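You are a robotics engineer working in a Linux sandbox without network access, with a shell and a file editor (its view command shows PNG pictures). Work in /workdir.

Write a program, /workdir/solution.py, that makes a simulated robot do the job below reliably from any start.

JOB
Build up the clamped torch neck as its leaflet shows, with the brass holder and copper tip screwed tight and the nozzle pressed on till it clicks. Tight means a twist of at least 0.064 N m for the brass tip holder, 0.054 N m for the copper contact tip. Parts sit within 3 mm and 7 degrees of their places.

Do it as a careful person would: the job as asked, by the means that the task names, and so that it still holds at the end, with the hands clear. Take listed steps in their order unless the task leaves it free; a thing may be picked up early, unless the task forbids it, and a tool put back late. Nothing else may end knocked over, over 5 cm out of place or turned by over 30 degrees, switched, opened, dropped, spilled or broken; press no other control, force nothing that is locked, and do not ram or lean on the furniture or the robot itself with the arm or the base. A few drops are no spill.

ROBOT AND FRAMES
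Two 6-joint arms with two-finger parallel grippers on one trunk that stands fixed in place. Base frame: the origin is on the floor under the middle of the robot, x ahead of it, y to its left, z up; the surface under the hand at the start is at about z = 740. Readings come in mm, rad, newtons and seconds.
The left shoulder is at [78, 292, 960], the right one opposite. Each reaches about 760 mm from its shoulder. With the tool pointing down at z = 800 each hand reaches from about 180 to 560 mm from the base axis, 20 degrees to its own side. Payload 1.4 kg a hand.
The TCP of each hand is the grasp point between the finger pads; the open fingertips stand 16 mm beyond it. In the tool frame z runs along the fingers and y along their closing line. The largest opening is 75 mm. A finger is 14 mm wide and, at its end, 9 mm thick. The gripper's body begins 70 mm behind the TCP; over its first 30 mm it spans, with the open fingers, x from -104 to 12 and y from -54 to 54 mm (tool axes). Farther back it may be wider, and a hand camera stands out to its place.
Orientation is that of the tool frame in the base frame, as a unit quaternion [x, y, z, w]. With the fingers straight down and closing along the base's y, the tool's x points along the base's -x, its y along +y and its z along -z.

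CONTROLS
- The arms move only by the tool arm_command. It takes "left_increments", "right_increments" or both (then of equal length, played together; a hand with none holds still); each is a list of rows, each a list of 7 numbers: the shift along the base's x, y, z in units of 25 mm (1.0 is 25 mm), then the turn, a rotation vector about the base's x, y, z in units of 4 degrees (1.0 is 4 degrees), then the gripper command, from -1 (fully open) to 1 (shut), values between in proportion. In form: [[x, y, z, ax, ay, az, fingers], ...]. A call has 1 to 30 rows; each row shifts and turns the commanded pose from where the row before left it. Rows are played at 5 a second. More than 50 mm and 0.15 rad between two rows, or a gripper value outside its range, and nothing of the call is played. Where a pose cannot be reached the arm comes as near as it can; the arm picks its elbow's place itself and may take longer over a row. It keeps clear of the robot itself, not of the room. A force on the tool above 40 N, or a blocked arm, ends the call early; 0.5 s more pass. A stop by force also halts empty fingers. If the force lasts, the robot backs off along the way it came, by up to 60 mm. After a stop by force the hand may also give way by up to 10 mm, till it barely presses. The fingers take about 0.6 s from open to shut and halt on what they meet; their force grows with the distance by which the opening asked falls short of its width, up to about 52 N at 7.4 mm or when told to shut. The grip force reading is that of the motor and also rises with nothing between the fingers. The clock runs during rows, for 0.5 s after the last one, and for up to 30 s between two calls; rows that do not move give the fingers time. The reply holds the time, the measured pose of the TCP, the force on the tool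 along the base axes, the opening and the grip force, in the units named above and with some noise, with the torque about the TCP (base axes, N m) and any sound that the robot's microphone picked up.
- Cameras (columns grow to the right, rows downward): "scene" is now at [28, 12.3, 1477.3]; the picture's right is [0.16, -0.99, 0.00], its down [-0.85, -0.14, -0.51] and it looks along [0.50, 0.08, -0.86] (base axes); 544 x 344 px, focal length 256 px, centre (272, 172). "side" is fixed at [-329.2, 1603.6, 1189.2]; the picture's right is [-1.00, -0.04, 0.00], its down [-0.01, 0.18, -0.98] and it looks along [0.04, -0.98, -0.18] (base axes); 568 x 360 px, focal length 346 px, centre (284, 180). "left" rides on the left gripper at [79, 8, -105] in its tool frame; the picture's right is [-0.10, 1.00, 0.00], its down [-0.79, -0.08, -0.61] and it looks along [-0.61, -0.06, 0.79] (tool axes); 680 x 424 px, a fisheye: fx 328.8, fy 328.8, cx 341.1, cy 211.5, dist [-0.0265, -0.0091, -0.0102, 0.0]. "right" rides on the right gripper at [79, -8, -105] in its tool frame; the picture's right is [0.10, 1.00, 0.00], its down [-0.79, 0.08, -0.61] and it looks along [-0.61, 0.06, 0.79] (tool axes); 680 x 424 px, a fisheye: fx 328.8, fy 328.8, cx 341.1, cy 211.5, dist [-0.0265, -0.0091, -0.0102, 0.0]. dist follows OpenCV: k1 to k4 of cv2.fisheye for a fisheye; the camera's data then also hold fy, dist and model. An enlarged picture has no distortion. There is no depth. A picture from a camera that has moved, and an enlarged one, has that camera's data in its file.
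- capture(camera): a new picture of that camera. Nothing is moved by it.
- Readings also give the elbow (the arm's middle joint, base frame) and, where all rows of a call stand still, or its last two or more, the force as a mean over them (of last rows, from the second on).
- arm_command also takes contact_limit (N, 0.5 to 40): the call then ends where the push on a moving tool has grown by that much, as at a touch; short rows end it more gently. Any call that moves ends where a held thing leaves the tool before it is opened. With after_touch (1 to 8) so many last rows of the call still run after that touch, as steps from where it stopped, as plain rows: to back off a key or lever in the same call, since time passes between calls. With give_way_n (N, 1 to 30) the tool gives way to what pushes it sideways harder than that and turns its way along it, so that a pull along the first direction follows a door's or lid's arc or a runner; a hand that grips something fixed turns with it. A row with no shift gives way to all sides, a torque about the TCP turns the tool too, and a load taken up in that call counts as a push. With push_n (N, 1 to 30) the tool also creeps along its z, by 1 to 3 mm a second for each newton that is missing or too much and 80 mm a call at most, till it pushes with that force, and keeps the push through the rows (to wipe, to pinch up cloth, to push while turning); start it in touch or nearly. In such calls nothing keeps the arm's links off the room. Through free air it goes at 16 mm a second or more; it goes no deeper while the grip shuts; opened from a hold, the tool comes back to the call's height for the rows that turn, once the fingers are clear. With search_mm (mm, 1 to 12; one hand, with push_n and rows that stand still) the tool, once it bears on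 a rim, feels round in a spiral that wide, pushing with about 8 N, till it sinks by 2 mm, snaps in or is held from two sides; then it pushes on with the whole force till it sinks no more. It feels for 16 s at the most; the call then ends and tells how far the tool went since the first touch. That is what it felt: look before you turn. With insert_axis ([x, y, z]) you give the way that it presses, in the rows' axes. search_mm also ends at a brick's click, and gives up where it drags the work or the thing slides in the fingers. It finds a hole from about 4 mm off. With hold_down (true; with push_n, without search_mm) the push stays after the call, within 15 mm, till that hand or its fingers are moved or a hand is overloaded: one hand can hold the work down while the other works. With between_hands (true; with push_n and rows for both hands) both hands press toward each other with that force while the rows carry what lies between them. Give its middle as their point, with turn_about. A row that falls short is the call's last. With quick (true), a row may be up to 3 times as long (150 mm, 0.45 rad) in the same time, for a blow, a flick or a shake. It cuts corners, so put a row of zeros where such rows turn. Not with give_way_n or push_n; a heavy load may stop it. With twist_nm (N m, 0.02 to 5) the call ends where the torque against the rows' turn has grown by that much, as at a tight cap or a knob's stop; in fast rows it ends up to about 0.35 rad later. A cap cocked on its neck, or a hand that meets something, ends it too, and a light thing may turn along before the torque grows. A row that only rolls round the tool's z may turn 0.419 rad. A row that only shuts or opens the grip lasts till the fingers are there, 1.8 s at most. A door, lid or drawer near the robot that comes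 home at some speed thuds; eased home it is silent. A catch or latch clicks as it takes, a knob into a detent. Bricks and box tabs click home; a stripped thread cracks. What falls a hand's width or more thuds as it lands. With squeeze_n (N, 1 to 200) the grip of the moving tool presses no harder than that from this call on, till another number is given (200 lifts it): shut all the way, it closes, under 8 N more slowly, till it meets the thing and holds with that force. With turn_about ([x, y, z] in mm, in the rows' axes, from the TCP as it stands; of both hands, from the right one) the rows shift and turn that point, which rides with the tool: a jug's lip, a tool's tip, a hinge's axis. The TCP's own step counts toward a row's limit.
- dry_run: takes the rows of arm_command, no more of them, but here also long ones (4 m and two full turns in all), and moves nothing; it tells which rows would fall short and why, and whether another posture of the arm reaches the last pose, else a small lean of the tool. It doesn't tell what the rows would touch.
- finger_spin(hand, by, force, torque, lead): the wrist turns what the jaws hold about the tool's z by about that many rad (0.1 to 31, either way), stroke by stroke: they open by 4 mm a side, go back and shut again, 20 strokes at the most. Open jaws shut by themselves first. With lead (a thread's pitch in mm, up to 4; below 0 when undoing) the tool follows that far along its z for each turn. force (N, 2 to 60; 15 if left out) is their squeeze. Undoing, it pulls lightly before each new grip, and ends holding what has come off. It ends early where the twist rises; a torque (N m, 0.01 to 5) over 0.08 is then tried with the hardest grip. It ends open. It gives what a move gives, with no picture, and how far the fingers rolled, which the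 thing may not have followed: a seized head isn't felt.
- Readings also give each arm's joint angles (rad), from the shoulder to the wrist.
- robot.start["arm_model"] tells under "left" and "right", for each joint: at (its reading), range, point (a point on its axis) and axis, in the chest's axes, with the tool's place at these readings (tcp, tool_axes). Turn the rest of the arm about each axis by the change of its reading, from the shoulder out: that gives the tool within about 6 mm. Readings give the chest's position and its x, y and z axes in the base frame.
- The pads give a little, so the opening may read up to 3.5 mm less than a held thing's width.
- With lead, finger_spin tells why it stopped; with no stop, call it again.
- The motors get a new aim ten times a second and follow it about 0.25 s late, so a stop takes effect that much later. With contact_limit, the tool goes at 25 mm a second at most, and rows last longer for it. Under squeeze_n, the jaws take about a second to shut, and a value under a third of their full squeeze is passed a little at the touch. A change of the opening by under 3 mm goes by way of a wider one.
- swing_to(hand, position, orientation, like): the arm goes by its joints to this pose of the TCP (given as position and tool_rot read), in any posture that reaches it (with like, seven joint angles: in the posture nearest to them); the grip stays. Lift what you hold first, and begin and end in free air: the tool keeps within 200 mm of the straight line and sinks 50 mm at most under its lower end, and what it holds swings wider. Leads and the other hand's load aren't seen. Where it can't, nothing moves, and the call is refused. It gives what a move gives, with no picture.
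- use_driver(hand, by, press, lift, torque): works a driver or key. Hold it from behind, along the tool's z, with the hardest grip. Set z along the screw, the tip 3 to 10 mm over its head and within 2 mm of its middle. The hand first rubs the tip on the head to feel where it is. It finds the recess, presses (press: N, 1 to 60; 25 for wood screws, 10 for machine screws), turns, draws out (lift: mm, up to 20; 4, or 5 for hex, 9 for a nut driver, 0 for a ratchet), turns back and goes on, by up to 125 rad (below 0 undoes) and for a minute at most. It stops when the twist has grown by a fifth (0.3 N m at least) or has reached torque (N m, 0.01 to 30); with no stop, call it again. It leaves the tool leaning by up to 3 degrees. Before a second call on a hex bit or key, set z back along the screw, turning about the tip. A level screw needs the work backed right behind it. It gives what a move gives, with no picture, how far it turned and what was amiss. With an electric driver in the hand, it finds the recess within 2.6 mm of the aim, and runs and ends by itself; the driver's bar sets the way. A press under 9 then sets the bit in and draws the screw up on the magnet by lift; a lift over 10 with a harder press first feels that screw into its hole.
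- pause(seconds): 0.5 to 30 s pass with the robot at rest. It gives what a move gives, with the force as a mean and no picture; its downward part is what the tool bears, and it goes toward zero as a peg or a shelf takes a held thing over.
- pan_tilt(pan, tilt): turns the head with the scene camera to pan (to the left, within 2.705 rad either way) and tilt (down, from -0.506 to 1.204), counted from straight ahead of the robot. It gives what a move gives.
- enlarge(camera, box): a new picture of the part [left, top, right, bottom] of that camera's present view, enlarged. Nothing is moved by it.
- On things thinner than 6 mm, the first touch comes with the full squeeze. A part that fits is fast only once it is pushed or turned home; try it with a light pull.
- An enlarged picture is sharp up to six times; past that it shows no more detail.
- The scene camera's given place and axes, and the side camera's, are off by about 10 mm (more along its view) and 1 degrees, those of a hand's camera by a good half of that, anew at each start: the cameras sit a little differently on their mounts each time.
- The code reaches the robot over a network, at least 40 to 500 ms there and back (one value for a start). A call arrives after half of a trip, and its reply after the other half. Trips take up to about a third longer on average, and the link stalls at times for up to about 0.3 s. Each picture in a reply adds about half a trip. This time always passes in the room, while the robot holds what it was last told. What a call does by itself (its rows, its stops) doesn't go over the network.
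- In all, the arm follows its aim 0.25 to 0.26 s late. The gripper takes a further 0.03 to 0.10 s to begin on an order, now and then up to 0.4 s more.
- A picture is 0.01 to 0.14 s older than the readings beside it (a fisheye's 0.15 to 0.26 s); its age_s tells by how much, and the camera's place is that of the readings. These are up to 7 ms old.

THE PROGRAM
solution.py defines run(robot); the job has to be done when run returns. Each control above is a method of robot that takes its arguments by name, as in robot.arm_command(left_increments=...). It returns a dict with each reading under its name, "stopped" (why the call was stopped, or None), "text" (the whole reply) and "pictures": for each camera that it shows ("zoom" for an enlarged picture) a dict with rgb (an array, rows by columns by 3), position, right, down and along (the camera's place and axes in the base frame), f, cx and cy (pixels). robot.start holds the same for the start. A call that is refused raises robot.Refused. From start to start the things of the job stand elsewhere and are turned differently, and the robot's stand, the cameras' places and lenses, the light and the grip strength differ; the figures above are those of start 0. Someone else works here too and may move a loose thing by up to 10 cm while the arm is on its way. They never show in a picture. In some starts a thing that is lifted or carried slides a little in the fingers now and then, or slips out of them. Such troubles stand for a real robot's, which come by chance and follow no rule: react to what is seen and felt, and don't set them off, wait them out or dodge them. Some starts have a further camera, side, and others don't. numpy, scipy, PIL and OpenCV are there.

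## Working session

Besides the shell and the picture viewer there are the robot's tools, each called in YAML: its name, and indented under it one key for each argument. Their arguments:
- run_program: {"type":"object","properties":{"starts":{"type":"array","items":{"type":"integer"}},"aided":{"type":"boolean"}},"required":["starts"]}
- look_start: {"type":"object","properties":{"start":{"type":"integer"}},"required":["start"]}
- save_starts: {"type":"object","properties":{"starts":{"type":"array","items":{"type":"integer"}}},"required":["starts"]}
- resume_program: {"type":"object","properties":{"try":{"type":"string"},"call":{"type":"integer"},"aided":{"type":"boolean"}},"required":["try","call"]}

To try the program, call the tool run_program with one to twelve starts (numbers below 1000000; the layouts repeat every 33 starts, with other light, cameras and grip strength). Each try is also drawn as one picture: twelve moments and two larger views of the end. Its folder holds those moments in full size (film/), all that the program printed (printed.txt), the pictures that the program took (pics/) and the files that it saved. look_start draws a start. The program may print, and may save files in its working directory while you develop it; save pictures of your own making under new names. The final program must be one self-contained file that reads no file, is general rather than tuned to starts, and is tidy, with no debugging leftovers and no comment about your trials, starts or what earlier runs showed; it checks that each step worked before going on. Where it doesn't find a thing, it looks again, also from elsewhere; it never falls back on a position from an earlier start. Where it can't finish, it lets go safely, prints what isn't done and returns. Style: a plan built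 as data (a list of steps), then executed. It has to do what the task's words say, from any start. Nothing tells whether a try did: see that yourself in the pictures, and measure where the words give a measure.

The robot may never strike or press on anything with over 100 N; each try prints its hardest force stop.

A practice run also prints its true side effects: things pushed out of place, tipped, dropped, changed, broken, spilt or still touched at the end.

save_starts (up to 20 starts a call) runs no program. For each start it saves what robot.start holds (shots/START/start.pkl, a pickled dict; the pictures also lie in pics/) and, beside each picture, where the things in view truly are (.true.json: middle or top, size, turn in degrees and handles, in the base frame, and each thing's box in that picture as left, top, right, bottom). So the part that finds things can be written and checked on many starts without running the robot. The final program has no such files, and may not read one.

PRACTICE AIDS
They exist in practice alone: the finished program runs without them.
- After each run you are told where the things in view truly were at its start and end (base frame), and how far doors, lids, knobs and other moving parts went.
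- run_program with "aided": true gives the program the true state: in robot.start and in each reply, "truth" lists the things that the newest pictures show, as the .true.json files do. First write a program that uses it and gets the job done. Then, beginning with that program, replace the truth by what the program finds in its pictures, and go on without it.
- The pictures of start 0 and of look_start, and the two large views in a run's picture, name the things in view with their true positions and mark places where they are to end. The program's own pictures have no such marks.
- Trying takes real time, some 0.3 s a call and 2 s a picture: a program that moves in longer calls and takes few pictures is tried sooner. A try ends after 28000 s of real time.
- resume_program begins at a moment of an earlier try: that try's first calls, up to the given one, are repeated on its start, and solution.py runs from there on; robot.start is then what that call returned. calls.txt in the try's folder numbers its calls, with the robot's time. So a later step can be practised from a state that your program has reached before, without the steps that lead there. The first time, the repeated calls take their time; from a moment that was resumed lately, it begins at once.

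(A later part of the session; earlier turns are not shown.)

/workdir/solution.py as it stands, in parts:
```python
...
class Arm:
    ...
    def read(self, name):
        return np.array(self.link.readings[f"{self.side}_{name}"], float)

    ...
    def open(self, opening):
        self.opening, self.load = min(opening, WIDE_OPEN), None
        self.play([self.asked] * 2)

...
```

View /workdir/runs/064_start220/film.png

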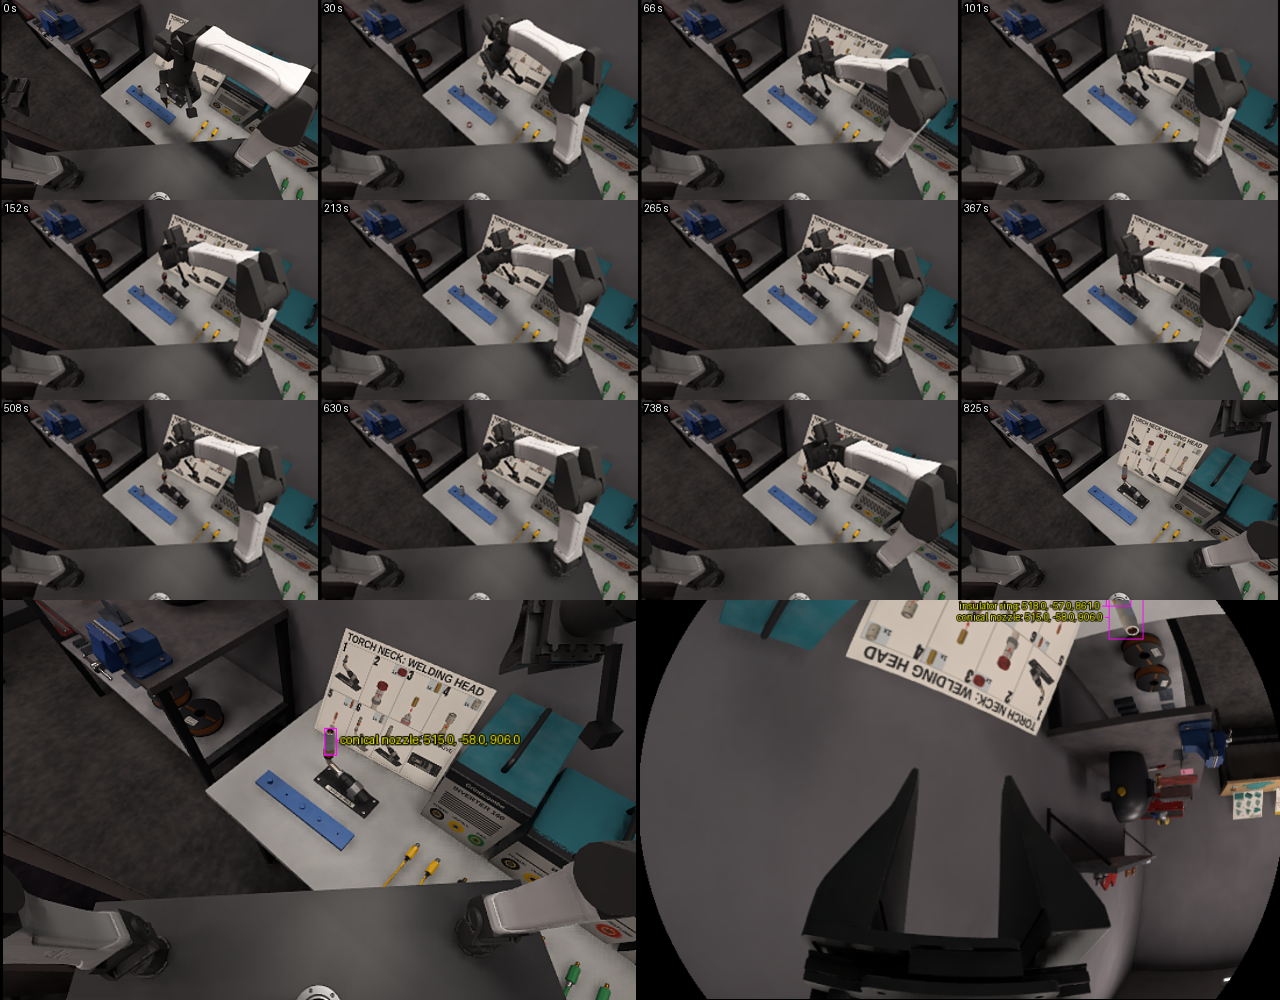

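run_program:
  starts: [222,223,224,225,226,227,228,229,230,237,239,242]

```text
start 222: the program ran to its end; ended at 902 s after 574 calls; force stops 0; side effects: none; picture: runs/065_start222/film.png
truly, at the start (base frame, mm): insulator ring middle [290.0, 130.0, 753.0], turned -23.0 degrees; gas diffuser middle [455.0, 218.0, 752.0], turned 39.0 degrees; brass tip holder middle [324.0, -108.0, 753.0], turned 101.0 degrees; copper contact tip middle [416.0, 83.0, 757.0], turned 2.0 degrees; conical nozzle middle [350.0, 303.0, 778.0], turned 38.0 degrees; black plug middle [473.0, -325.0, 751.0], turned -90.0 degrees; black power lead middle [358.0, -355.0, 746.0]; yellow plug middle [473.0, -250.0, 749.0], turned -90.0 degrees; yellow control lead middle [357.0, -220.0, 745.0]; black plug middle [473.0, -385.0, 751.0], turned -90.0 degrees; yellow plug middle [473.0, -190.0, 749.0], turned -90.0 degrees; red plug middle [473.0, -460.0, 748.0], turned -90.0 degrees; blue peg board middle [321.0, 96.0, 753.0], turned -101.0 degrees
truly, at the end (base frame, mm): insulator ring middle [507.0, 125.0, 861.0], turned -130.0 degrees; gas diffuser middle [505.0, 125.0, 895.0], turned -39.0 degrees; brass tip holder middle [506.0, 125.0, 896.0], turned 130.0 degrees; copper contact tip middle [506.0, 125.0, 918.0], turned -16.0 degrees; conical nozzle middle [505.0, 125.0, 905.0], turned -39.0 degrees
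Done: raise the arms out of the head's view
Done: find the neck and the parts
Done: slide the insulator ring over the neck
Done: set the brass tip holder on the stud
Done: screw the brass tip holder tight
Done: slide the gas diffuser over the holder
Done: set the copper contact tip in the holder
The copper contact tip resists a twist of 0.152 N m.
Done: screw the copper contact tip tight
Done: slide the nozzle over the tip
Done: press the nozzle on till it clicks
Done: take the hands away

start 223: the program ran to its end; ended at 958 s after 636 calls; force stops 0; side effects: none; picture: runs/065_start223/film.png
truly, at the start (base frame, mm): insulator ring middle [336.0, -94.0, 754.0], turned -91.0 degrees; gas diffuser middle [401.0, 70.0, 749.0], turned -28.0 degrees; brass tip holder middle [457.0, -173.0, 753.0], turned 97.0 degrees; copper contact tip middle [493.0, -190.0, 757.0], turned -112.0 degrees; conical nozzle middle [482.0, 14.0, 778.0], turned 48.0 degrees; yellow control lead middle [407.0, -370.0, 745.0]; blue peg board middle [382.0, -114.0, 753.0], turned -83.0 degrees; yellow plug middle [523.0, -340.0, 749.0], turned -90.0 degrees; black power lead middle [408.0, -505.0, 746.0]; yellow plug middle [523.0, -400.0, 749.0], turned -90.0 degrees; black plug middle [523.0, -475.0, 751.0], turned -90.0 degrees; black plug middle [523.0, -535.0, 751.0], turned -90.0 degrees
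truly, at the end (base frame, mm): insulator ring middle [556.0, -25.0, 861.0], turned 119.0 degrees; gas diffuser middle [556.0, -24.0, 895.0], turned -47.0 degrees; brass tip holder middle [556.0, -25.0, 896.0], turned 119.0 degrees; copper contact tip middle [556.0, -25.0, 918.0], turned -100.0 degrees; conical nozzle middle [556.0, -25.0, 905.0], turned 71.0 degrees
Done: raise the arms out of the head's view
Done: find the neck and the parts
Done: slide the insulator ring over the neck
Done: set the brass tip holder on the stud
Done: screw the brass tip holder tight
Done: slide the gas diffuser over the holder
Done: set the copper contact tip in the holder
The copper contact tip resists a twist of 0.210 N m.
Done: screw the copper contact tip tight
Done: slide the nozzle over the tip
Done: press the nozzle on till it clicks
Done: take the hands away

start 224: the program ran to its end; ended at 849 s after 607 calls; force stops 0; side effects: none; picture: runs/065_start224/film.png
truly, at the start (base frame, mm): insulator ring middle [404.0, -175.0, 752.0], turned 7.0 degrees; gas diffuser middle [450.0, -92.0, 752.0], turned 0.0 degrees; brass tip holder middle [333.0, -211.0, 753.0], turned 164.0 degrees; copper contact tip middle [430.0, 227.0, 757.0], turned 147.0 degrees; conical nozzle middle [290.0, 156.0, 778.0], turned 111.0 degrees; blue peg board middle [346.0, -97.0, 753.0], turned -77.0 degrees; yellow control lead middle [357.0, -320.0, 745.0]; yellow plug middle [473.0, -290.0, 749.0], turned -90.0 degrees; yellow plug middle [473.0, -350.0, 749.0], turned -90.0 degrees; black power lead middle [358.0, -455.0, 746.0]; black plug middle [473.0, -425.0, 751.0], turned -90.0 degrees
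truly, at the end (base frame, mm): insulator ring middle [507.0, 25.0, 861.0], turned 21.0 degrees; gas diffuser middle [507.0, 25.0, 895.0], turned -11.0 degrees; brass tip holder middle [506.0, 25.0, 896.0], turned -116.0 degrees; copper contact tip middle [506.0, 25.0, 918.0], turned 116.0 degrees; conical nozzle middle [506.0, 25.0, 905.0], turned 169.0 degrees
Done: raise the arms out of the head's view
Done: find the neck and the parts
Done: slide the insulator ring over the neck
Done: set the brass tip holder on the stud
Done: screw the brass tip holder tight
Trouble: the gas diffuser is not where it was.
Done: slide the gas diffuser over the holder
Done: set the copper contact tip in the holder
The copper contact tip resists a twist of 0.129 N m.
Done: screw the copper contact tip tight
Done: slide the nozzle over the tip
Done: press the nozzle on till it clicks
Done: take the hands away

start 225: the program ran to its end; ended at 805 s after 536 calls; force stops 0; side effects: none; picture: runs/065_start225/film.png
truly, at the start (base frame, mm): insulator ring middle [431.0, 106.0, 746.0], turned 102.0 degrees; gas diffuser middle [605.0, 96.0, 752.0], turned 159.0 degrees; brass tip holder middle [431.0, -128.0, 753.0], turned 20.0 degrees; copper contact tip middle [479.0, -55.0, 757.0], turned -1.0 degrees; conical nozzle middle [496.0, 139.0, 778.0], turned 105.0 degrees; yellow control lead middle [238.0, -196.0, 745.0]; yellow plug middle [342.0, -257.0, 749.0], turned -135.0 degrees; yellow plug middle [299.0, -299.0, 749.0], turned -135.0 degrees; black plug middle [246.0, -352.0, 751.0], turned -135.0 degrees; black power lead middle [143.0, -292.0, 746.0]; blue peg board middle [467.0, 35.0, 753.0], turned -135.0 degrees; black plug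 middle [204.0, -395.0, 751.0], turned -135.0 degrees; red plug middle [151.0, -448.0, 748.0], turned -135.0 degrees; leaflet middle [703.0, -219.0, 873.0], turned -127.0 degrees
truly, at the end (base frame, mm): insulator ring middle [588.0, -58.0, 861.0], turned 127.0 degrees; gas diffuser middle [588.0, -57.0, 895.0], turned 140.0 degrees; brass tip holder middle [588.0, -57.0, 896.0], turned 55.0 degrees; copper contact tip middle [588.0, -57.0, 918.0], turned 24.0 degrees; conical nozzle middle [587.0, -57.0, 905.0], turned 100.0 degrees
Done: raise the arms out of the head's view
Done: find the neck and the parts
Done: slide the insulator ring over the neck
Done: set the brass tip holder on the stud
Done: screw the brass tip holder tight
Done: slide the gas diffuser over the holder
Done: set the copper contact tip in the holder
The copper contact tip resists a twist of 0.146 N m.
Done: screw the copper contact tip tight
Done: slide the nozzle over the tip
Done: press the nozzle on till it clicks
Done: take the hands away

start 226: the program ran to its end; ended at 833 s after 577 calls; force stops 0; side effects: none; picture: runs/065_start226/film.png
truly, at the start (base frame, mm): insulator ring middle [355.0, -8.0, 746.0], turned 160.0 degrees; gas diffuser middle [362.0, -172.0, 764.0], turned -135.0 degrees; brass tip holder middle [535.0, 216.0, 753.0], turned 50.0 degrees; copper contact tip middle [543.0, 89.0, 757.0], turned -22.0 degrees; conical nozzle middle [470.0, -83.0, 790.0], turned 50.0 degrees; black plug middle [204.0, -395.0, 751.0], turned -135.0 degrees; black plug middle [246.0, -352.0, 751.0], turned -135.0 degrees; red plug middle [151.0, -448.0, 748.0], turned -135.0 degrees; yellow plug middle [299.0, -299.0, 749.0], turned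 -135.0 degrees; black power lead middle [143.0, -292.0, 746.0]; yellow plug middle [342.0, -257.0, 749.0], turned -135.0 degrees; yellow control lead middle [238.0, -196.0, 745.0]
truly, at the end (base frame, mm): insulator ring middle [588.0, -57.0, 861.0], turned 126.0 degrees; gas diffuser middle [587.0, -57.0, 895.0], turned -64.0 degrees; copper contact tip middle [588.0, -57.0, 918.0], turned -12.0 degrees; conical nozzle middle [587.0, -58.0, 905.0], turned 75.0 degrees
Done: raise the arms out of the head's view
Done: find the neck and the parts
Done: slide the insulator ring over the neck
Done: set the brass tip holder on the stud
Done: screw the brass tip holder tight
Done: slide the gas diffuser over the holder
Done: set the copper contact tip in the holder
The copper contact tip resists a twist of 0.157 N m.
Done: screw the copper contact tip tight
Done: slide the nozzle over the tip
Done: press the nozzle on till it clicks
Done: take the hands away

start 227: the program ran to its end; ended at 921 s after 615 calls; force stops 0; side effects: none; picture: runs/065_start227/film.png
truly, at the start (base frame, mm): insulator ring middle [291.0, 27.0, 746.0], turned -61.0 degrees; gas diffuser middle [426.0, 90.0, 752.0], turned -70.0 degrees; brass tip holder middle [406.0, -150.0, 753.0], turned -45.0 degrees; copper contact tip middle [416.0, 23.0, 757.0], turned 164.0 degrees; conical nozzle middle [314.0, 127.0, 778.0], turned 90.0 degrees; blue peg board middle [361.0, 45.0, 753.0], turned -88.0 degrees; yellow control lead middle [357.0, -270.0, 745.0]; yellow plug middle [473.0, -240.0, 749.0], turned -90.0 degrees; yellow plug middle [473.0, -300.0, 749.0], turned -90.0 degrees; black power lead middle [358.0, -405.0, 746.0]
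truly, at the end (base frame, mm): insulator ring middle [507.0, 75.0, 861.0], turned -103.0 degrees; gas diffuser middle [505.0, 75.0, 895.0], turned -114.0 degrees; brass tip holder middle [506.0, 75.0, 896.0], turned -56.0 degrees; copper contact tip middle [506.0, 75.0, 918.0], turned 140.0 degrees; conical nozzle middle [505.0, 75.0, 905.0], turned 154.0 degrees
Done: raise the arms out of the head's view
Done: find the neck and the parts
Trouble: the insulator ring is not where it was.
Done: slide the insulator ring over the neck
Done: set the brass tip holder on the stud
Done: screw the brass tip holder tight
Done: slide the gas diffuser over the holder
Done: set the copper contact tip in the holder
The copper contact tip resists a twist of 0.135 N m.
Done: screw the copper contact tip tight
Done: slide the nozzle over the tip
Done: press the nozzle on till it clicks
Done: take the hands away

start 228: the program ran to its end; ended at 799 s after 546 calls; force stops 0; side effects: none; picture: runs/065_start228/film.png
truly, at the start (base frame, mm): insulator ring middle [436.0, -122.0, 746.0], turned -16.0 degrees; gas diffuser middle [518.0, -71.0, 752.0], turned 82.0 degrees; brass tip holder middle [375.0, 5.0, 753.0], turned -29.0 degrees; copper contact tip middle [521.0, 85.0, 757.0], turned 75.0 degrees; conical nozzle middle [401.0, 165.0, 778.0], turned 69.0 degrees; black power lead middle [458.0, -355.0, 746.0]; yellow control lead middle [457.0, -220.0, 745.0]; red plug middle [573.0, -460.0, 748.0], turned -90.0 degrees; black plug middle [573.0, -385.0, 751.0], turned -90.0 degrees; black plug middle [573.0, -325.0, 751.0], turned -90.0 degrees
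truly, at the end (base frame, mm): insulator ring middle [607.0, 124.0, 861.0], turned -33.0 degrees; gas diffuser middle [605.0, 125.0, 895.0], turned 65.0 degrees; brass tip holder middle [606.0, 125.0, 896.0], turned -47.0 degrees; copper contact tip middle [606.0, 125.0, 918.0], turned 58.0 degrees; conical nozzle middle [605.0, 125.0, 905.0], turned 51.0 degrees
Done: raise the arms out of the head's view
Done: find the neck and the parts
Done: slide the insulator ring over the neck
Done: set the brass tip holder on the stud
Done: screw the brass tip holder tight
Done: slide the gas diffuser over the holder
Done: set the copper contact tip in the holder
The copper contact tip resists a twist of 0.136 N m.
Done: screw the copper contact tip tight
Done: slide the nozzle over the tip
Done: press the nozzle on till it clicks
Done: take the hands away

start 229: the program ran to its end; ended at 764 s after 552 calls; force stops 0; side effects: none; picture: runs/065_start229/film.png
truly, at the start (base frame, mm): insulator ring middle [459.0, 54.0, 746.0], turned -14.0 degrees; gas diffuser middle [347.0, 173.0, 749.0], turned -45.0 degrees; brass tip holder middle [256.0, 178.0, 753.0], turned -7.0 degrees; copper contact tip middle [306.0, 183.0, 757.0], turned 64.0 degrees; conical nozzle middle [474.0, 240.0, 778.0], turned -1.0 degrees; blue peg board middle [355.0, 252.0, 753.0], turned -44.0 degrees; black power lead middle [681.0, -104.0, 746.0]; yellow control lead middle [585.0, -9.0, 745.0]; leaflet middle [605.0, 452.0, 873.0], turned -29.0 degrees
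truly, at the end (base frame, mm): insulator ring middle [447.0, 340.0, 861.0], turned -7.0 degrees; gas diffuser middle [446.0, 340.0, 895.0], turned 82.0 degrees; brass tip holder middle [446.0, 340.0, 896.0], turned 96.0 degrees; copper contact tip middle [446.0, 340.0, 918.0], turned 161.0 degrees; conical nozzle middle [445.0, 340.0, 906.0], turned -39.0 degrees
Done: raise the arms out of the head's view
Done: find the neck and the parts
Done: slide the insulator ring over the neck
Done: set the brass tip holder on the stud
Done: screw the brass tip holder tight
Done: slide the gas diffuser over the holder
Done: set the copper contact tip in the holder
The copper contact tip resists a twist of 0.116 N m.
Done: screw the copper contact tip tight
Done: slide the nozzle over the tip
Done: press the nozzle on till it clicks
Done: take the hands away

start 230: the program ran to its end; ended at 976 s after 538 calls; force stops 0; side effects: none; picture: runs/065_start230/film.png
truly, at the start (base frame, mm): insulator ring middle [381.0, 153.0, 746.0], turned -130.0 degrees; gas diffuser middle [490.0, -133.0, 752.0], turned -23.0 degrees; brass tip holder middle [412.0, -51.0, 765.0], turned -110.0 degrees; copper contact tip middle [487.0, -56.0, 757.0], turned 16.0 degrees; conical nozzle middle [491.0, 83.0, 778.0], turned -17.0 degrees; blue peg board middle [389.0, -50.0, 753.0], turned -104.0 degrees; yellow control lead middle [407.0, -320.0, 745.0]; yellow plug middle [523.0, -290.0, 749.0], turned -90.0 degrees
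truly, at the end (base frame, mm): insulator ring middle [556.0, 25.0, 861.0], turned -160.0 degrees; gas diffuser middle [555.0, 25.0, 895.0], turned 22.0 degrees; brass tip holder middle [556.0, 25.0, 896.0], turned -119.0 degrees; copper contact tip middle [556.0, 25.0, 918.0], turned -30.0 degrees; conical nozzle middle [555.0, 25.0, 906.0], turned -46.0 degrees
Done: raise the arms out of the head's view
Done: find the neck and the parts
Done: slide the insulator ring over the neck
Done: set the brass tip holder on the stud
Done: screw the brass tip holder tight
Done: slide the gas diffuser over the holder
Done: set the copper contact tip in the holder
The copper contact tip resists a twist of 0.104 N m.
Done: screw the copper contact tip tight
Done: slide the nozzle over the tip
Done: press the nozzle on till it clicks
Done: take the hands away

start 237: the program ran to its end; ended at 1161 s after 619 calls; force stops 0; side effects: none; picture: runs/065_start237/film.png
truly, at the start (base frame, mm): insulator ring middle [357.0, -151.0, 754.0], turned -169.0 degrees; gas diffuser middle [309.0, 69.0, 752.0], turned -8.0 degrees; brass tip holder middle [424.0, 60.0, 753.0], turned -175.0 degrees; copper contact tip middle [339.0, -254.0, 757.0], turned 88.0 degrees; conical nozzle middle [284.0, 152.0, 778.0], turned -40.0 degrees; yellow control lead middle [357.0, -320.0, 745.0]; blue peg board middle [368.0, 16.0, 753.0], turned -92.0 degrees; yellow plug middle [473.0, -290.0, 749.0], turned -90.0 degrees; yellow plug middle [473.0, -350.0, 749.0], turned -90.0 degrees; black power lead middle [358.0, -455.0, 746.0]; black plug middle [473.0, -425.0, 751.0], turned -90.0 degrees
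truly, at the end (base frame, mm): insulator ring middle [506.0, 24.0, 861.0], turned 110.0 degrees; gas diffuser middle [505.0, 25.0, 895.0], turned -31.0 degrees; brass tip holder middle [506.0, 25.0, 896.0], turned -175.0 degrees; copper contact tip middle [506.0, 25.0, 918.0], turned 116.0 degrees; conical nozzle middle [505.0, 26.0, 905.0], turned 15.0 degrees
Done: raise the arms out of the head's view
Done: find the neck and the parts
Trouble: the insulator ring is not where it was.
Done: slide the insulator ring over the neck
Done: set the brass tip holder on the stud
Done: screw the brass tip holder tight
Done: slide the gas diffuser over the holder
Done: set the copper contact tip in the holder
The copper contact tip resists a twist of 0.166 N m.
Done: screw the copper contact tip tight
Done: slide the nozzle over the tip
Done: press the nozzle on till it clicks
Done: take the hands away

start 239: the program ran to its end; ended at 1150 s after 726 calls; force stops 0; side effects: none; picture: runs/065_start239/film.png
truly, at the start (base frame, mm): insulator ring middle [401.0, 63.0, 753.0], turned 15.0 degrees; gas diffuser middle [371.0, 44.0, 750.0], turned -130.0 degrees; brass tip holder middle [563.0, 71.0, 753.0], turned -97.0 degrees; copper contact tip middle [291.0, -100.0, 757.0], turned 93.0 degrees; conical nozzle middle [373.0, 113.0, 778.0], turned 114.0 degrees; yellow control lead middle [168.0, -196.0, 745.0]; yellow plug middle [271.0, -257.0, 749.0], turned -135.0 degrees; blue peg board middle [453.0, 71.0, 753.0], turned -128.0 degrees; yellow plug middle [229.0, -299.0, 749.0], turned -135.0 degrees; black plug middle [176.0, -352.0, 751.0], turned -135.0 degrees; leaflet middle [647.0, -212.0, 873.0], turned -116.0 degrees
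truly, at the end (base frame, mm): insulator ring middle [517.0, -57.0, 861.0], turned 140.0 degrees; gas diffuser middle [516.0, -58.0, 895.0], turned -9.0 degrees; brass tip holder middle [517.0, -57.0, 896.0], turned -67.0 degrees; copper contact tip middle [517.0, -57.0, 918.0], turned 31.0 degrees; conical nozzle middle [516.0, -58.0, 905.0], turned 127.0 degrees
Done: raise the arms out of the head's view
Done: find the neck and the parts
Done: slide the insulator ring over the neck
Done: set the brass tip holder on the stud
Done: screw the brass tip holder tight
Trouble: the gas diffuser is not where it was.
Done: slide the gas diffuser over the holder
Done: set the copper contact tip in the holder
The copper contact tip resists a twist of 0.157 N m.
Done: screw the copper contact tip tight
Done: slide the nozzle over the tip
Done: press the nozzle on till it clicks
Done: take the hands away

start 242: the program ran to its end; ended at 908 s after 583 calls; force stops 0; side effects: none; picture: runs/065_start242/film.png
truly, at the start (base frame, mm): insulator ring middle [542.0, 195.0, 746.0], turned -160.0 degrees; gas diffuser middle [397.0, 74.0, 752.0], turned -80.0 degrees; brass tip holder middle [417.0, -107.0, 765.0], turned 86.0 degrees; conical nozzle middle [286.0, -25.0, 778.0], turned -122.0 degrees; yellow control lead middle [238.0, -196.0, 745.0]; yellow plug middle [342.0, -257.0, 749.0], turned -135.0 degrees; blue peg board middle [430.0, -61.0, 753.0], turned -139.0 degrees; yellow plug middle [299.0, -299.0, 749.0], turned -135.0 degrees; black power lead middle [143.0, -292.0, 746.0]; black plug middle [246.0, -352.0, 751.0], turned -135.0 degrees; black plug middle [204.0, -395.0, 751.0], turned -135.0 degrees
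truly, at the end (base frame, mm): insulator ring middle [588.0, -58.0, 861.0], turned 165.0 degrees; gas diffuser middle [587.0, -57.0, 895.0], turned -66.0 degrees; brass tip holder middle [588.0, -57.0, 896.0], turned 54.0 degrees; conical nozzle middle [587.0, -57.0, 905.0], turned 174.0 degrees
Done: raise the arms out of the head's view
Done: find the neck and the parts
Done: slide the insulator ring over the neck
Done: set the brass tip holder on the stud
Done: screw the brass tip holder tight
Done: slide the gas diffuser over the holder
Done: set the copper contact tip in the holder
The copper contact tip resists a twist of 0.149 N m.
Done: screw the copper contact tip tight
Done: slide the nozzle over the tip
Done: press the nozzle on till it clicks
Done: take the hands away
```

```bash
cd /workdir; cmp solution.py old/final_v4.py
```

```text
(no output)
```

run_program:
  starts: [231,232,233,234,235,236,238,240,241,243,249,262]

```text
start 231: the program ran to its end; ended at 789 s after 541 calls; force stops 0; side effects: none; picture: runs/066_start231/film.png
truly, at the start (base frame, mm): insulator ring middle [408.0, 93.0, 746.0], turned -136.0 degrees; gas diffuser middle [459.0, 75.0, 752.0], turned -45.0 degrees; brass tip holder middle [443.0, -22.0, 765.0], turned -133.0 degrees; copper contact tip middle [357.0, -93.0, 757.0], turned 73.0 degrees; conical nozzle middle [393.0, 172.0, 778.0], turned 147.0 degrees; yellow control lead middle [407.0, -370.0, 745.0]; blue peg board middle [421.0, -129.0, 753.0], turned -94.0 degrees; yellow plug middle [523.0, -340.0, 749.0], turned -90.0 degrees; black power lead middle [408.0, -505.0, 746.0]; yellow plug middle [523.0, -400.0, 749.0], turned -90.0 degrees; black plug middle [523.0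, -475.0, 751.0], turned -90.0 degrees; black plug middle [523.0, -535.0, 751.0], turned -90.0 degrees
truly, at the end (base frame, mm): insulator ring middle [555.0, -25.0, 861.0], turned -107.0 degrees; gas diffuser middle [556.0, -25.0, 895.0], turned -15.0 degrees; brass tip holder middle [556.0, -25.0, 896.0], turned -61.0 degrees; copper contact tip middle [556.0, -25.0, 918.0], turned 73.0 degrees; conical nozzle middle [557.0, -25.0, 906.0], turned 157.0 degrees
Done: raise the arms out of the head's view
Done: find the neck and the parts
Done: slide the insulator ring over the neck
Done: set the brass tip holder on the stud
Done: screw the brass tip holder tight
Done: slide the gas diffuser over the holder
Done: set the copper contact tip in the holder
The copper contact tip resists a twist of 0.177 N m.
Done: screw the copper contact tip tight
Done: slide the nozzle over the tip
Done: press the nozzle on till it clicks
Done: take the hands away

start 232: the program ran to its end; ended at 959 s after 533 calls; force stops 0; side effects: none; picture: runs/066_start232/film.png
truly, at the start (base frame, mm): insulator ring middle [404.0, 42.0, 758.0], turned -78.0 degrees; gas diffuser middle [493.0, 102.0, 752.0], turned -126.0 degrees; brass tip holder middle [356.0, 111.0, 753.0], turned 148.0 degrees; copper contact tip middle [354.0, -200.0, 757.0], turned -112.0 degrees; conical nozzle middle [385.0, 270.0, 778.0], turned 110.0 degrees; blue peg board middle [427.0, 70.0, 753.0], turned -88.0 degrees; yellow control lead middle [407.0, -270.0, 745.0]; yellow plug middle [523.0, -240.0, 749.0], turned -90.0 degrees; yellow plug middle [523.0, -300.0, 749.0], turned -90.0 degrees; black power lead middle [408.0, -405.0, 746.0]
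truly, at the end (base frame, mm): insulator ring middle [557.0, 74.0, 861.0], turned -103.0 degrees; gas diffuser middle [556.0, 75.0, 895.0], turned -151.0 degrees; brass tip holder middle [556.0, 75.0, 896.0], turned -174.0 degrees; copper contact tip middle [556.0, 75.0, 918.0], turned -31.0 degrees; conical nozzle middle [555.0, 76.0, 905.0], turned 53.0 degrees
Done: raise the arms out of the head's view
Done: find the neck and the parts
Done: slide the insulator ring over the neck
Done: set the brass tip holder on the stud
Done: screw the brass tip holder tight
Done: slide the gas diffuser over the holder
Done: set the copper contact tip in the holder
The copper contact tip resists a twist of 0.134 N m.
Done: screw the copper contact tip tight
Done: slide the nozzle over the tip
Done: press the nozzle on till it clicks
Done: take the hands away

start 233: the program ran to its end; ended at 854 s after 533 calls; force stops 0; side effects: none; picture: runs/066_start233/film.png
truly, at the start (base frame, mm): insulator ring middle [322.0, 7.0, 746.0], turned 49.0 degrees; gas diffuser middle [448.0, -128.0, 752.0], turned -61.0 degrees; brass tip holder middle [483.0, -89.0, 753.0], turned -92.0 degrees; copper contact tip middle [322.0, 208.0, 757.0], turned 84.0 degrees; conical nozzle middle [470.0, 28.0, 778.0], turned 122.0 degrees; black power lead middle [408.0, -405.0, 746.0]; blue peg board middle [404.0, 39.0, 753.0], turned -90.0 degrees; yellow control lead middle [407.0, -270.0, 745.0]; black plug middle [523.0, -435.0, 751.0], turned -90.0 degrees; red plug middle [523.0, -510.0, 748.0], turned -90.0 degrees; black plug middle [523.0, -375.0, 751.0], turned -90.0 degrees; yellow plug middle [523.0, -300.0, 749.0], turned -90.0 degrees;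 yellow plug middle [523.0, -240.0, 749.0], turned -90.0 degrees
truly, at the end (base frame, mm): insulator ring middle [556.0, 74.0, 861.0], turned 114.0 degrees; gas diffuser middle [556.0, 75.0, 895.0], turned -85.0 degrees; copper contact tip middle [556.0, 75.0, 918.0], turned 134.0 degrees; conical nozzle middle [555.0, 75.0, 905.0], turned 97.0 degrees
Done: raise the arms out of the head's view
Done: find the neck and the parts
Done: slide the insulator ring over the neck
Done: set the brass tip holder on the stud
Done: screw the brass tip holder tight
Done: slide the gas diffuser over the holder
Done: set the copper contact tip in the holder
The copper contact tip resists a twist of 0.150 N m.
Done: screw the copper contact tip tight
Done: slide the nozzle over the tip
Done: press the nozzle on till it clicks
Done: take the hands away

start 234: the program ran to its end; ended at 930 s after 566 calls; force stops 0; side effects: none; picture: runs/066_start234/film.png
truly, at the start (base frame, mm): insulator ring middle [345.0, -116.0, 746.0], turned 172.0 degrees; gas diffuser middle [326.0, 32.0, 752.0], turned -40.0 degrees; brass tip holder middle [494.0, -77.0, 753.0], turned 115.0 degrees; copper contact tip middle [362.0, -170.0, 757.0], turned 173.0 degrees; conical nozzle middle [486.0, 16.0, 778.0], turned -179.0 degrees; yellow control lead middle [407.0, -370.0, 745.0]; yellow plug middle [523.0, -340.0, 749.0], turned -90.0 degrees; yellow plug middle [523.0, -400.0, 749.0], turned -90.0 degrees; black power lead middle [408.0, -505.0, 746.0]; black plug middle [523.0, -475.0, 751.0], turned -90.0 degrees; blue peg board middle [455.0, -63.0, 753.0], turned -80.0 degrees; black plug middle [523.0, -535.0, 751.0], turned -90.0 degrees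; red plug middle [523.0, -610.0, 748.0], turned -90.0 degrees
truly, at the end (base frame, mm): insulator ring middle [556.0, -25.0, 861.0], turned 103.0 degrees; gas diffuser middle [556.0, -25.0, 895.0], turned -52.0 degrees; brass tip holder middle [556.0, -25.0, 896.0], turned 58.0 degrees; copper contact tip middle [556.0, -25.0, 918.0], turned -158.0 degrees; conical nozzle middle [556.0, -25.0, 905.0], turned 133.0 degrees
Done: raise the arms out of the head's view
Done: find the neck and the parts
Trouble: the insulator ring is not where it was.
Done: slide the insulator ring over the neck
Done: set the brass tip holder on the stud
Done: screw the brass tip holder tight
Done: slide the gas diffuser over the holder
Done: set the copper contact tip in the holder
The copper contact tip resists a twist of 0.117 N m.
Done: screw the copper contact tip tight
Done: slide the nozzle over the tip
Done: press the nozzle on till it clicks
Done: take the hands away

start 235: the program ran to its end; ended at 751 s after 536 calls; force stops 0; side effects: none; picture: runs/066_start235/film.png
truly, at the start (base frame, mm): insulator ring middle [327.0, -151.0, 746.0], turned -155.0 degrees; gas diffuser middle [482.0, -207.0, 752.0], turned -54.0 degrees; brass tip holder middle [333.0, 147.0, 753.0], turned -125.0 degrees; copper contact tip middle [533.0, 55.0, 757.0], turned 137.0 degrees; conical nozzle middle [427.0, 134.0, 778.0], turned -172.0 degrees; yellow control lead middle [407.0, -370.0, 745.0]; blue peg board middle [406.0, -45.0, 753.0], turned -90.0 degrees; yellow plug middle [523.0, -340.0, 749.0], turned -90.0 degrees; black power lead middle [408.0, -505.0, 746.0]; yellow plug middle [523.0, -400.0, 749.0], turned -90.0 degrees; black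 plug middle [523.0, -475.0, 751.0], turned -90.0 degrees; black plug middle [523.0, -535.0, 751.0], turned -90.0 degrees
truly, at the end (base frame, mm): insulator ring middle [557.0, -25.0, 861.0], turned 159.0 degrees; gas diffuser middle [556.0, -25.0, 895.0], turned -23.0 degrees; brass tip holder middle [556.0, -25.0, 896.0], turned 178.0 degrees; copper contact tip middle [556.0, -25.0, 918.0], turned 150.0 degrees; conical nozzle middle [555.0, -25.0, 905.0], turned -142.0 degrees
Done: raise the arms out of the head's view
Done: find the neck and the parts
Done: slide the insulator ring over the neck
Done: set the brass tip holder on the stud
Done: screw the brass tip holder tight
Done: slide the gas diffuser over the holder
Done: set the copper contact tip in the holder
The copper contact tip resists a twist of 0.169 N m.
Done: screw the copper contact tip tight
Done: slide the nozzle over the tip
Done: press the nozzle on till it clicks
Done: take the hands away

start 236: the program ran to its end; ended at 792 s after 537 calls; force stops 0; side effects: none; picture: runs/066_start236/film.png
truly, at the start (base frame, mm): insulator ring middle [492.0, 225.0, 746.0], turned -125.0 degrees; gas diffuser middle [492.0, 44.0, 752.0], turned 151.0 degrees; brass tip holder middle [462.0, 100.0, 753.0], turned -180.0 degrees; copper contact tip middle [441.0, -86.0, 757.0], turned 150.0 degrees; conical nozzle middle [319.0, 116.0, 778.0], turned 14.0 degrees; blue peg board middle [406.0, 155.0, 753.0], turned -90.0 degrees; yellow control lead middle [407.0, -170.0, 745.0]; yellow plug middle [523.0, -140.0, 749.0], turned -90.0 degrees; black power lead middle [408.0, -305.0, 746.0]; yellow plug middle [523.0, -200.0, 749.0], turned -90.0 degrees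; black plug middle [523.0, -275.0, 751.0], turned -90.0 degrees
truly, at the end (base frame, mm): insulator ring middle [557.0, 174.0, 861.0], turned -139.0 degrees; gas diffuser middle [556.0, 175.0, 895.0], turned 136.0 degrees; brass tip holder middle [556.0, 175.0, 896.0], turned -104.0 degrees; copper contact tip middle [556.0, 175.0, 918.0], turned 121.0 degrees; conical nozzle middle [555.0, 175.0, 905.0], turned 104.0 degrees
Done: raise the arms out of the head's view
Done: find the neck and the parts
Done: slide the insulator ring over the neck
Done: set the brass tip holder on the stud
Done: screw the brass tip holder tight
Done: slide the gas diffuser over the holder
Done: set the copper contact tip in the holder
The copper contact tip resists a twist of 0.147 N m.
Done: screw the copper contact tip tight
Done: slide the nozzle over the tip
Done: press the nozzle on till it clicks
Done: take the hands away

start 238: the program ran to its end; ended at 726 s after 538 calls; force stops 0; side effects: none; picture: runs/066_start238/film.png
truly, at the start (base frame, mm): insulator ring middle [340.0, 24.0, 746.0], turned -92.0 degrees; gas diffuser middle [472.0, -124.0, 752.0], turned 175.0 degrees; brass tip holder middle [337.0, -213.0, 753.0], turned 180.0 degrees; copper contact tip middle [355.0, 78.0, 757.0], turned -46.0 degrees; conical nozzle middle [486.0, 99.0, 778.0], turned 34.0 degrees; yellow control lead middle [407.0, -370.0, 745.0]; yellow plug middle [523.0, -340.0, 749.0], turned -90.0 degrees; black power lead middle [408.0, -505.0, 746.0]; yellow plug middle [523.0, -400.0, 749.0], turned -90.0 degrees; black plug middle [523.0, -475.0, 751.0], turned -90.0 degrees; blue peg board middle [406.0, -45.0, 753.0], turned -90.0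 degrees; black plug middle [523.0, -535.0, 751.0], turned -90.0 degrees
truly, at the end (base frame, mm): insulator ring middle [556.0, -24.0, 861.0], turned -107.0 degrees; gas diffuser middle [555.0, -25.0, 895.0], turned -163.0 degrees; brass tip holder middle [556.0, -25.0, 896.0], turned -118.0 degrees; copper contact tip middle [556.0, -25.0, 918.0], turned -61.0 degrees; conical nozzle middle [555.0, -25.0, 905.0], turned 48.0 degrees
Done: raise the arms out of the head's view
Done: find the neck and the parts
Done: slide the insulator ring over the neck
Done: set the brass tip holder on the stud
Done: screw the brass tip holder tight
Done: slide the gas diffuser over the holder
Done: set the copper contact tip in the holder
The copper contact tip resists a twist of 0.168 N m.
Done: screw the copper contact tip tight
Done: slide the nozzle over the tip
Done: press the nozzle on till it clicks
Done: take the hands away

start 240: the program ran to its end; ended at 763 s after 539 calls; force stops 0; side effects: none; picture: runs/066_start240/film.png
truly, at the start (base frame, mm): insulator ring middle [339.0, -51.0, 758.0], turned 114.0 degrees; gas diffuser middle [577.0, 103.0, 752.0], turned -148.0 degrees; brass tip holder middle [390.0, -112.0, 753.0], turned 21.0 degrees; copper contact tip middle [337.0, -186.0, 757.0], turned -94.0 degrees; conical nozzle middle [319.0, 43.0, 778.0], turned -48.0 degrees; yellow control lead middle [168.0, -196.0, 745.0]; yellow plug middle [271.0, -257.0, 749.0], turned -135.0 degrees; blue peg board middle [430.0, 58.0, 753.0], turned -136.0 degrees; yellow plug middle [229.0, -299.0, 749.0], turned -135.0 degrees; black plug middle [176.0, -352.0, 751.0], turned -135.0 degrees
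truly, at the end (base frame, mm): insulator ring middle [517.0, -57.0, 861.0], turned 97.0 degrees; gas diffuser middle [517.0, -57.0, 895.0], turned -166.0 degrees; brass tip holder middle [517.0, -57.0, 896.0], turned -2.0 degrees; copper contact tip middle [517.0, -57.0, 918.0], turned -5.0 degrees; conical nozzle middle [516.0, -57.0, 905.0], turned -80.0 degrees
Done: raise the arms out of the head's view
Done: find the neck and the parts
Done: slide the insulator ring over the neck
Done: set the brass tip holder on the stud
Done: screw the brass tip holder tight
Done: slide the gas diffuser over the holder
Done: set the copper contact tip in the holder
The copper contact tip resists a twist of 0.135 N m.
Done: screw the copper contact tip tight
Done: slide the nozzle over the tip
Done: press the nozzle on till it clicks
Done: take the hands away

start 241: the program ran to its end; ended at 958 s after 541 calls; force stops 0; side effects: none; picture: runs/066_start241/film.png
truly, at the start (base frame, mm): insulator ring middle [384.0, 208.0, 746.0], turned 117.0 degrees; gas diffuser middle [427.0, -144.0, 752.0], turned 61.0 degrees; brass tip holder middle [446.0, 76.0, 753.0], turned -21.0 degrees; copper contact tip middle [283.0, -128.0, 757.0], turned -67.0 degrees; conical nozzle middle [362.0, -200.0, 778.0], turned 62.0 degrees; blue peg board middle [356.0, 5.0, 753.0], turned -90.0 degrees; yellow control lead middle [357.0, -320.0, 745.0]; yellow plug middle [473.0, -290.0, 749.0], turned -90.0 degrees; yellow plug middle [473.0, -350.0, 749.0], turned -90.0 degrees
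truly, at the end (base frame, mm): insulator ring middle [506.0, 25.0, 861.0], turned 87.0 degrees; gas diffuser middle [506.0, 25.0, 895.0], turned 120.0 degrees; brass tip holder middle [506.0, 25.0, 896.0], turned -60.0 degrees; copper contact tip middle [506.0, 25.0, 918.0], turned 38.0 degrees; conical nozzle middle [507.0, 25.0, 905.0], turned 138.0 degrees
Done: raise the arms out of the head's view
Done: find the neck and the parts
Done: slide the insulator ring over the neck
Done: set the brass tip holder on the stud
Done: screw the brass tip holder tight
Done: slide the gas diffuser over the holder
Done: set the copper contact tip in the holder
The copper contact tip resists a twist of 0.173 N m.
Done: screw the copper contact tip tight
Done: slide the nozzle over the tip
Done: press the nozzle on till it clicks
Done: take the hands away

start 243: the program ran to its end; ended at 1544 s after 1033 calls; force stops 0; side effects: none; picture: runs/066_start243/film.png
truly, at the start (base frame, mm): insulator ring middle [578.0, 41.0, 746.0], turned -51.0 degrees; gas diffuser middle [465.0, -35.0, 752.0], turned -115.0 degrees; brass tip holder middle [336.0, -61.0, 746.0], turned -132.0 degrees; copper contact tip middle [418.0, 0.0, 757.0], turned -154.0 degrees; conical nozzle middle [313.0, 69.0, 778.0], turned -87.0 degrees; yellow plug middle [271.0, -257.0, 749.0], turned -135.0 degrees; yellow control lead middle [168.0, -196.0, 745.0]; blue peg board middle [375.0, 37.0, 753.0], turned -136.0 degrees; yellow plug middle [229.0, -299.0, 749.0], turned -135.0 degrees; black plug middle [176.0, -352.0, 751.0], turned -135.0 degrees; leaflet middle [617.0, -199.0, 873.0], turned -140.0 degrees
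truly, at the end (base frame, mm): insulator ring middle [517.0, -58.0, 861.0], turned -15.0 degrees; brass tip holder middle [517.0, -57.0, 896.0], turned -159.0 degrees; copper contact tip middle [517.0, -57.0, 918.0], turned -127.0 degrees; conical nozzle middle [517.0, -58.0, 905.0], turned -119.0 degrees
Done: raise the arms out of the head's view
Done: find the neck and the parts
Done: slide the insulator ring over the neck
Done: set the brass tip holder on the stud
Trouble: the brass tip holder is upside down.
Trouble: the brass tip holder is not on the neck.
Done: screw the brass tip holder tight
Done: slide the gas diffuser over the holder
Done: set the copper contact tip in the holder
The copper contact tip resists a twist of 0.125 N m.
Done: screw the copper contact tip tight
Done: slide the nozzle over the tip
Done: press the nozzle on till it clicks
Done: take the hands away

start 249: the program ran to its end; ended at 871 s after 543 calls; force stops 0; side effects: none; picture: runs/066_start249/film.png
truly, at the start (base frame, mm): insulator ring middle [345.0, 268.0, 746.0], turned 146.0 degrees; gas diffuser middle [283.0, -74.0, 752.0], turned -110.0 degrees; brass tip holder middle [341.0, -14.0, 746.0], turned -123.0 degrees; copper contact tip middle [464.0, 254.0, 757.0], turned 114.0 degrees; conical nozzle middle [450.0, 165.0, 778.0], turned 77.0 degrees; black plug middle [473.0, -325.0, 751.0], turned -90.0 degrees; black power lead middle [358.0, -355.0, 746.0]; yellow plug middle [473.0, -250.0, 749.0], turned -90.0 degrees; yellow control lead middle [357.0, -220.0, 745.0]; black plug middle [473.0, -385.0, 751.0], turned -90.0 degrees; yellow plug middle [473.0, -190.0, 749.0], turned -90.0 degrees; red plug middle [473.0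, -460.0, 748.0], turned -90.0 degrees; blue peg board middle [383.0, 14.0, 753.0], turned -89.0 degrees
truly, at the end (base frame, mm): insulator ring middle [506.0, 124.0, 861.0], turned 81.0 degrees; gas diffuser middle [507.0, 125.0, 895.0], turned -30.0 degrees; brass tip holder middle [506.0, 125.0, 896.0], turned 159.0 degrees; copper contact tip middle [506.0, 125.0, 918.0], turned 96.0 degrees; conical nozzle middle [507.0, 125.0, 905.0], turned 58.0 degrees
Done: raise the arms out of the head's view
Done: find the neck and the parts
Done: slide the insulator ring over the neck
Done: set the brass tip holder on the stud
Done: screw the brass tip holder tight
Done: slide the gas diffuser over the holder
Done: set the copper contact tip in the holder
The copper contact tip resists a twist of 0.131 N m.
Done: screw the copper contact tip tight
Done: slide the nozzle over the tip
Done: press the nozzle on till it clicks
Done: take the hands away

start 262: the program ran to its end; ended at 905 s after 543 calls; force stops 0; side effects: none; picture: runs/066_start262/film.png
truly, at the start (base frame, mm): insulator ring middle [459.0, 54.0, 746.0], turned -14.0 degrees; gas diffuser middle [347.0, 173.0, 749.0], turned -45.0 degrees; brass tip holder middle [256.0, 178.0, 753.0], turned -7.0 degrees; copper contact tip middle [306.0, 183.0, 757.0], turned 64.0 degrees; conical nozzle middle [474.0, 240.0, 778.0], turned -1.0 degrees; blue peg board middle [355.0, 252.0, 753.0], turned -44.0 degrees; leaflet middle [605.0, 452.0, 873.0], turned -29.0 degrees; black power lead middle [681.0, -104.0, 746.0]; yellow control lead middle [585.0, -9.0, 745.0]
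truly, at the end (base frame, mm): insulator ring middle [447.0, 340.0, 861.0], turned -8.0 degrees; gas diffuser middle [446.0, 341.0, 895.0], turned 81.0 degrees; brass tip holder middle [446.0, 340.0, 896.0], turned 96.0 degrees; copper contact tip middle [446.0, 340.0, 918.0], turned 161.0 degrees; conical nozzle middle [445.0, 340.0, 905.0], turned -39.0 degrees
Done: raise the arms out of the head's view
Done: find the neck and the parts
Done: slide the insulator ring over the neck
Done: set the brass tip holder on the stud
Done: screw the brass tip holder tight
Done: slide the gas diffuser over the holder
Done: set the copper contact tip in the holder
The copper contact tip resists a twist of 0.143 N m.
Done: screw the copper contact tip tight
Done: slide the nozzle over the tip
Done: press the nozzle on till it clicks
Done: take the hands away
```

```bash
cd /workdir && cmp solution.py old/final_v4.py && echo same && wc -l solution.py && python -c "import ast;ast.parse(open('solution.py').read());print('parses')" && cat runs/066_start243/printed.txt | head -100 && ls runs/066_start243 runs/066_start243/pics | head -150
```

```text
same
2161 solution.py
parses
Done: raise the arms out of the head's view
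Done: find the neck and the parts
Done: slide the insulator ring over the neck
Done: set the brass tip holder on the stud
Trouble: the brass tip holder is upside down.
Trouble: the brass tip holder is not on the neck.
Done: screw the brass tip holder tight
Done: slide the gas diffuser over the holder
Done: set the copper contact tip in the holder
The copper contact tip resists a twist of 0.125 N m.
Done: screw the copper contact tip tight
Done: slide the nozzle over the tip
Done: press the nozzle on till it clicks
Done: take the hands away
runs/066_start243:
calls.txt
film
film.png
pics
printed.txt
solution.py

runs/066_start243/pics:
000_left.json
000_left.png
000_right.json
000_right.png
000_scene.json
000_scene.png
000_side.json
000_side.png
005_scene.json
005_scene.png
007_scene.json
007_scene.png
008_zoom.json
008_zoom.png
009_zoom.json
009_zoom.png
010_scene.json
010_scene.png
011_zoom.json
011_zoom.png
012_zoom.json
012_zoom.png
013_zoom.json
013_zoom.png
014_zoom.json
014_zoom.png
015_zoom.json
015_zoom.png
016_zoom.json
016_zoom.png
022_zoom.json
022_zoom.png
023_zoom.json
023_zoom.png
028_zoom.json
028_zoom.png
029_zoom.json
029_zoom.png
034_zoom.json
034_zoom.png
035_zoom.json
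035_zoom.png
040_zoom.json
040_zoom.png
041_zoom.json
041_zoom.png
046_zoom.json
046_zoom.png
047_zoom.json
047_zoom.png
052_zoom.json
052_zoom.png
057_zoom.json
057_zoom.png
062_zoom.json
062_zoom.png
067_zoom.json
067_zoom.png
073_zoom.json
073_zoom.png
078_zoom.json
078_zoom.png
089_zoom.json
089_zoom.png
094_zoom.json
094_zoom.png
095_zoom.json
095_zoom.png
098_zoom.json
098_zoom.png
099_zoom.json
099_zoom.png
1033_zoom.json
1033_zoom.png
1037_zoom.json
1037_zoom.png
1045_zoom.json
1045_zoom.png
1049_zoom.json
1049_zoom.png
104_zoom.json
104_zoom.png
1053_zoom.json
1053_zoom.png
1054_zoom.json
1054_zoom.png
1057_zoom.json
1057_zoom.png
1058_zoom.json
1058_zoom.png
105_zoom.json
105_zoom.png
1062_zoom.json
1062_zoom.png
1063_zoom.json
1063_zoom.png
1068_zoom.json
1068_zoom.png
1074_zoom.json
1074_zoom.png
1075_zoom.json
1075_zoom.png
1076_zoom.json
1076_zoom.png
1077_zoom.json
1077_zoom.png
1090_zoom.json
1090_zoom.png
1091_zoom.json
1091_zoom.png
111_zoom.json
111_zoom.png
117_zoom.json
117_zoom.png
118_zoom.json
118_zoom.png
123_zoom.json
123_zoom.png
128_zoom.json
128_zoom.png
140_zoom.json
140_zoom.png
145_zoom.json
145_zoom.png
174_zoom.json
174_zoom.png
178_zoom.json
178_zoom.png
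190_zoom.json
190_zoom.png
196_zoom.json
196_zoom.png
197_zoom.json
197_zoom.png
200_zoom.json
200_zoom.png
201_zoom.json
201_zoom.png
205_zoom.json
205_zoom.png
206_zoom.json
```

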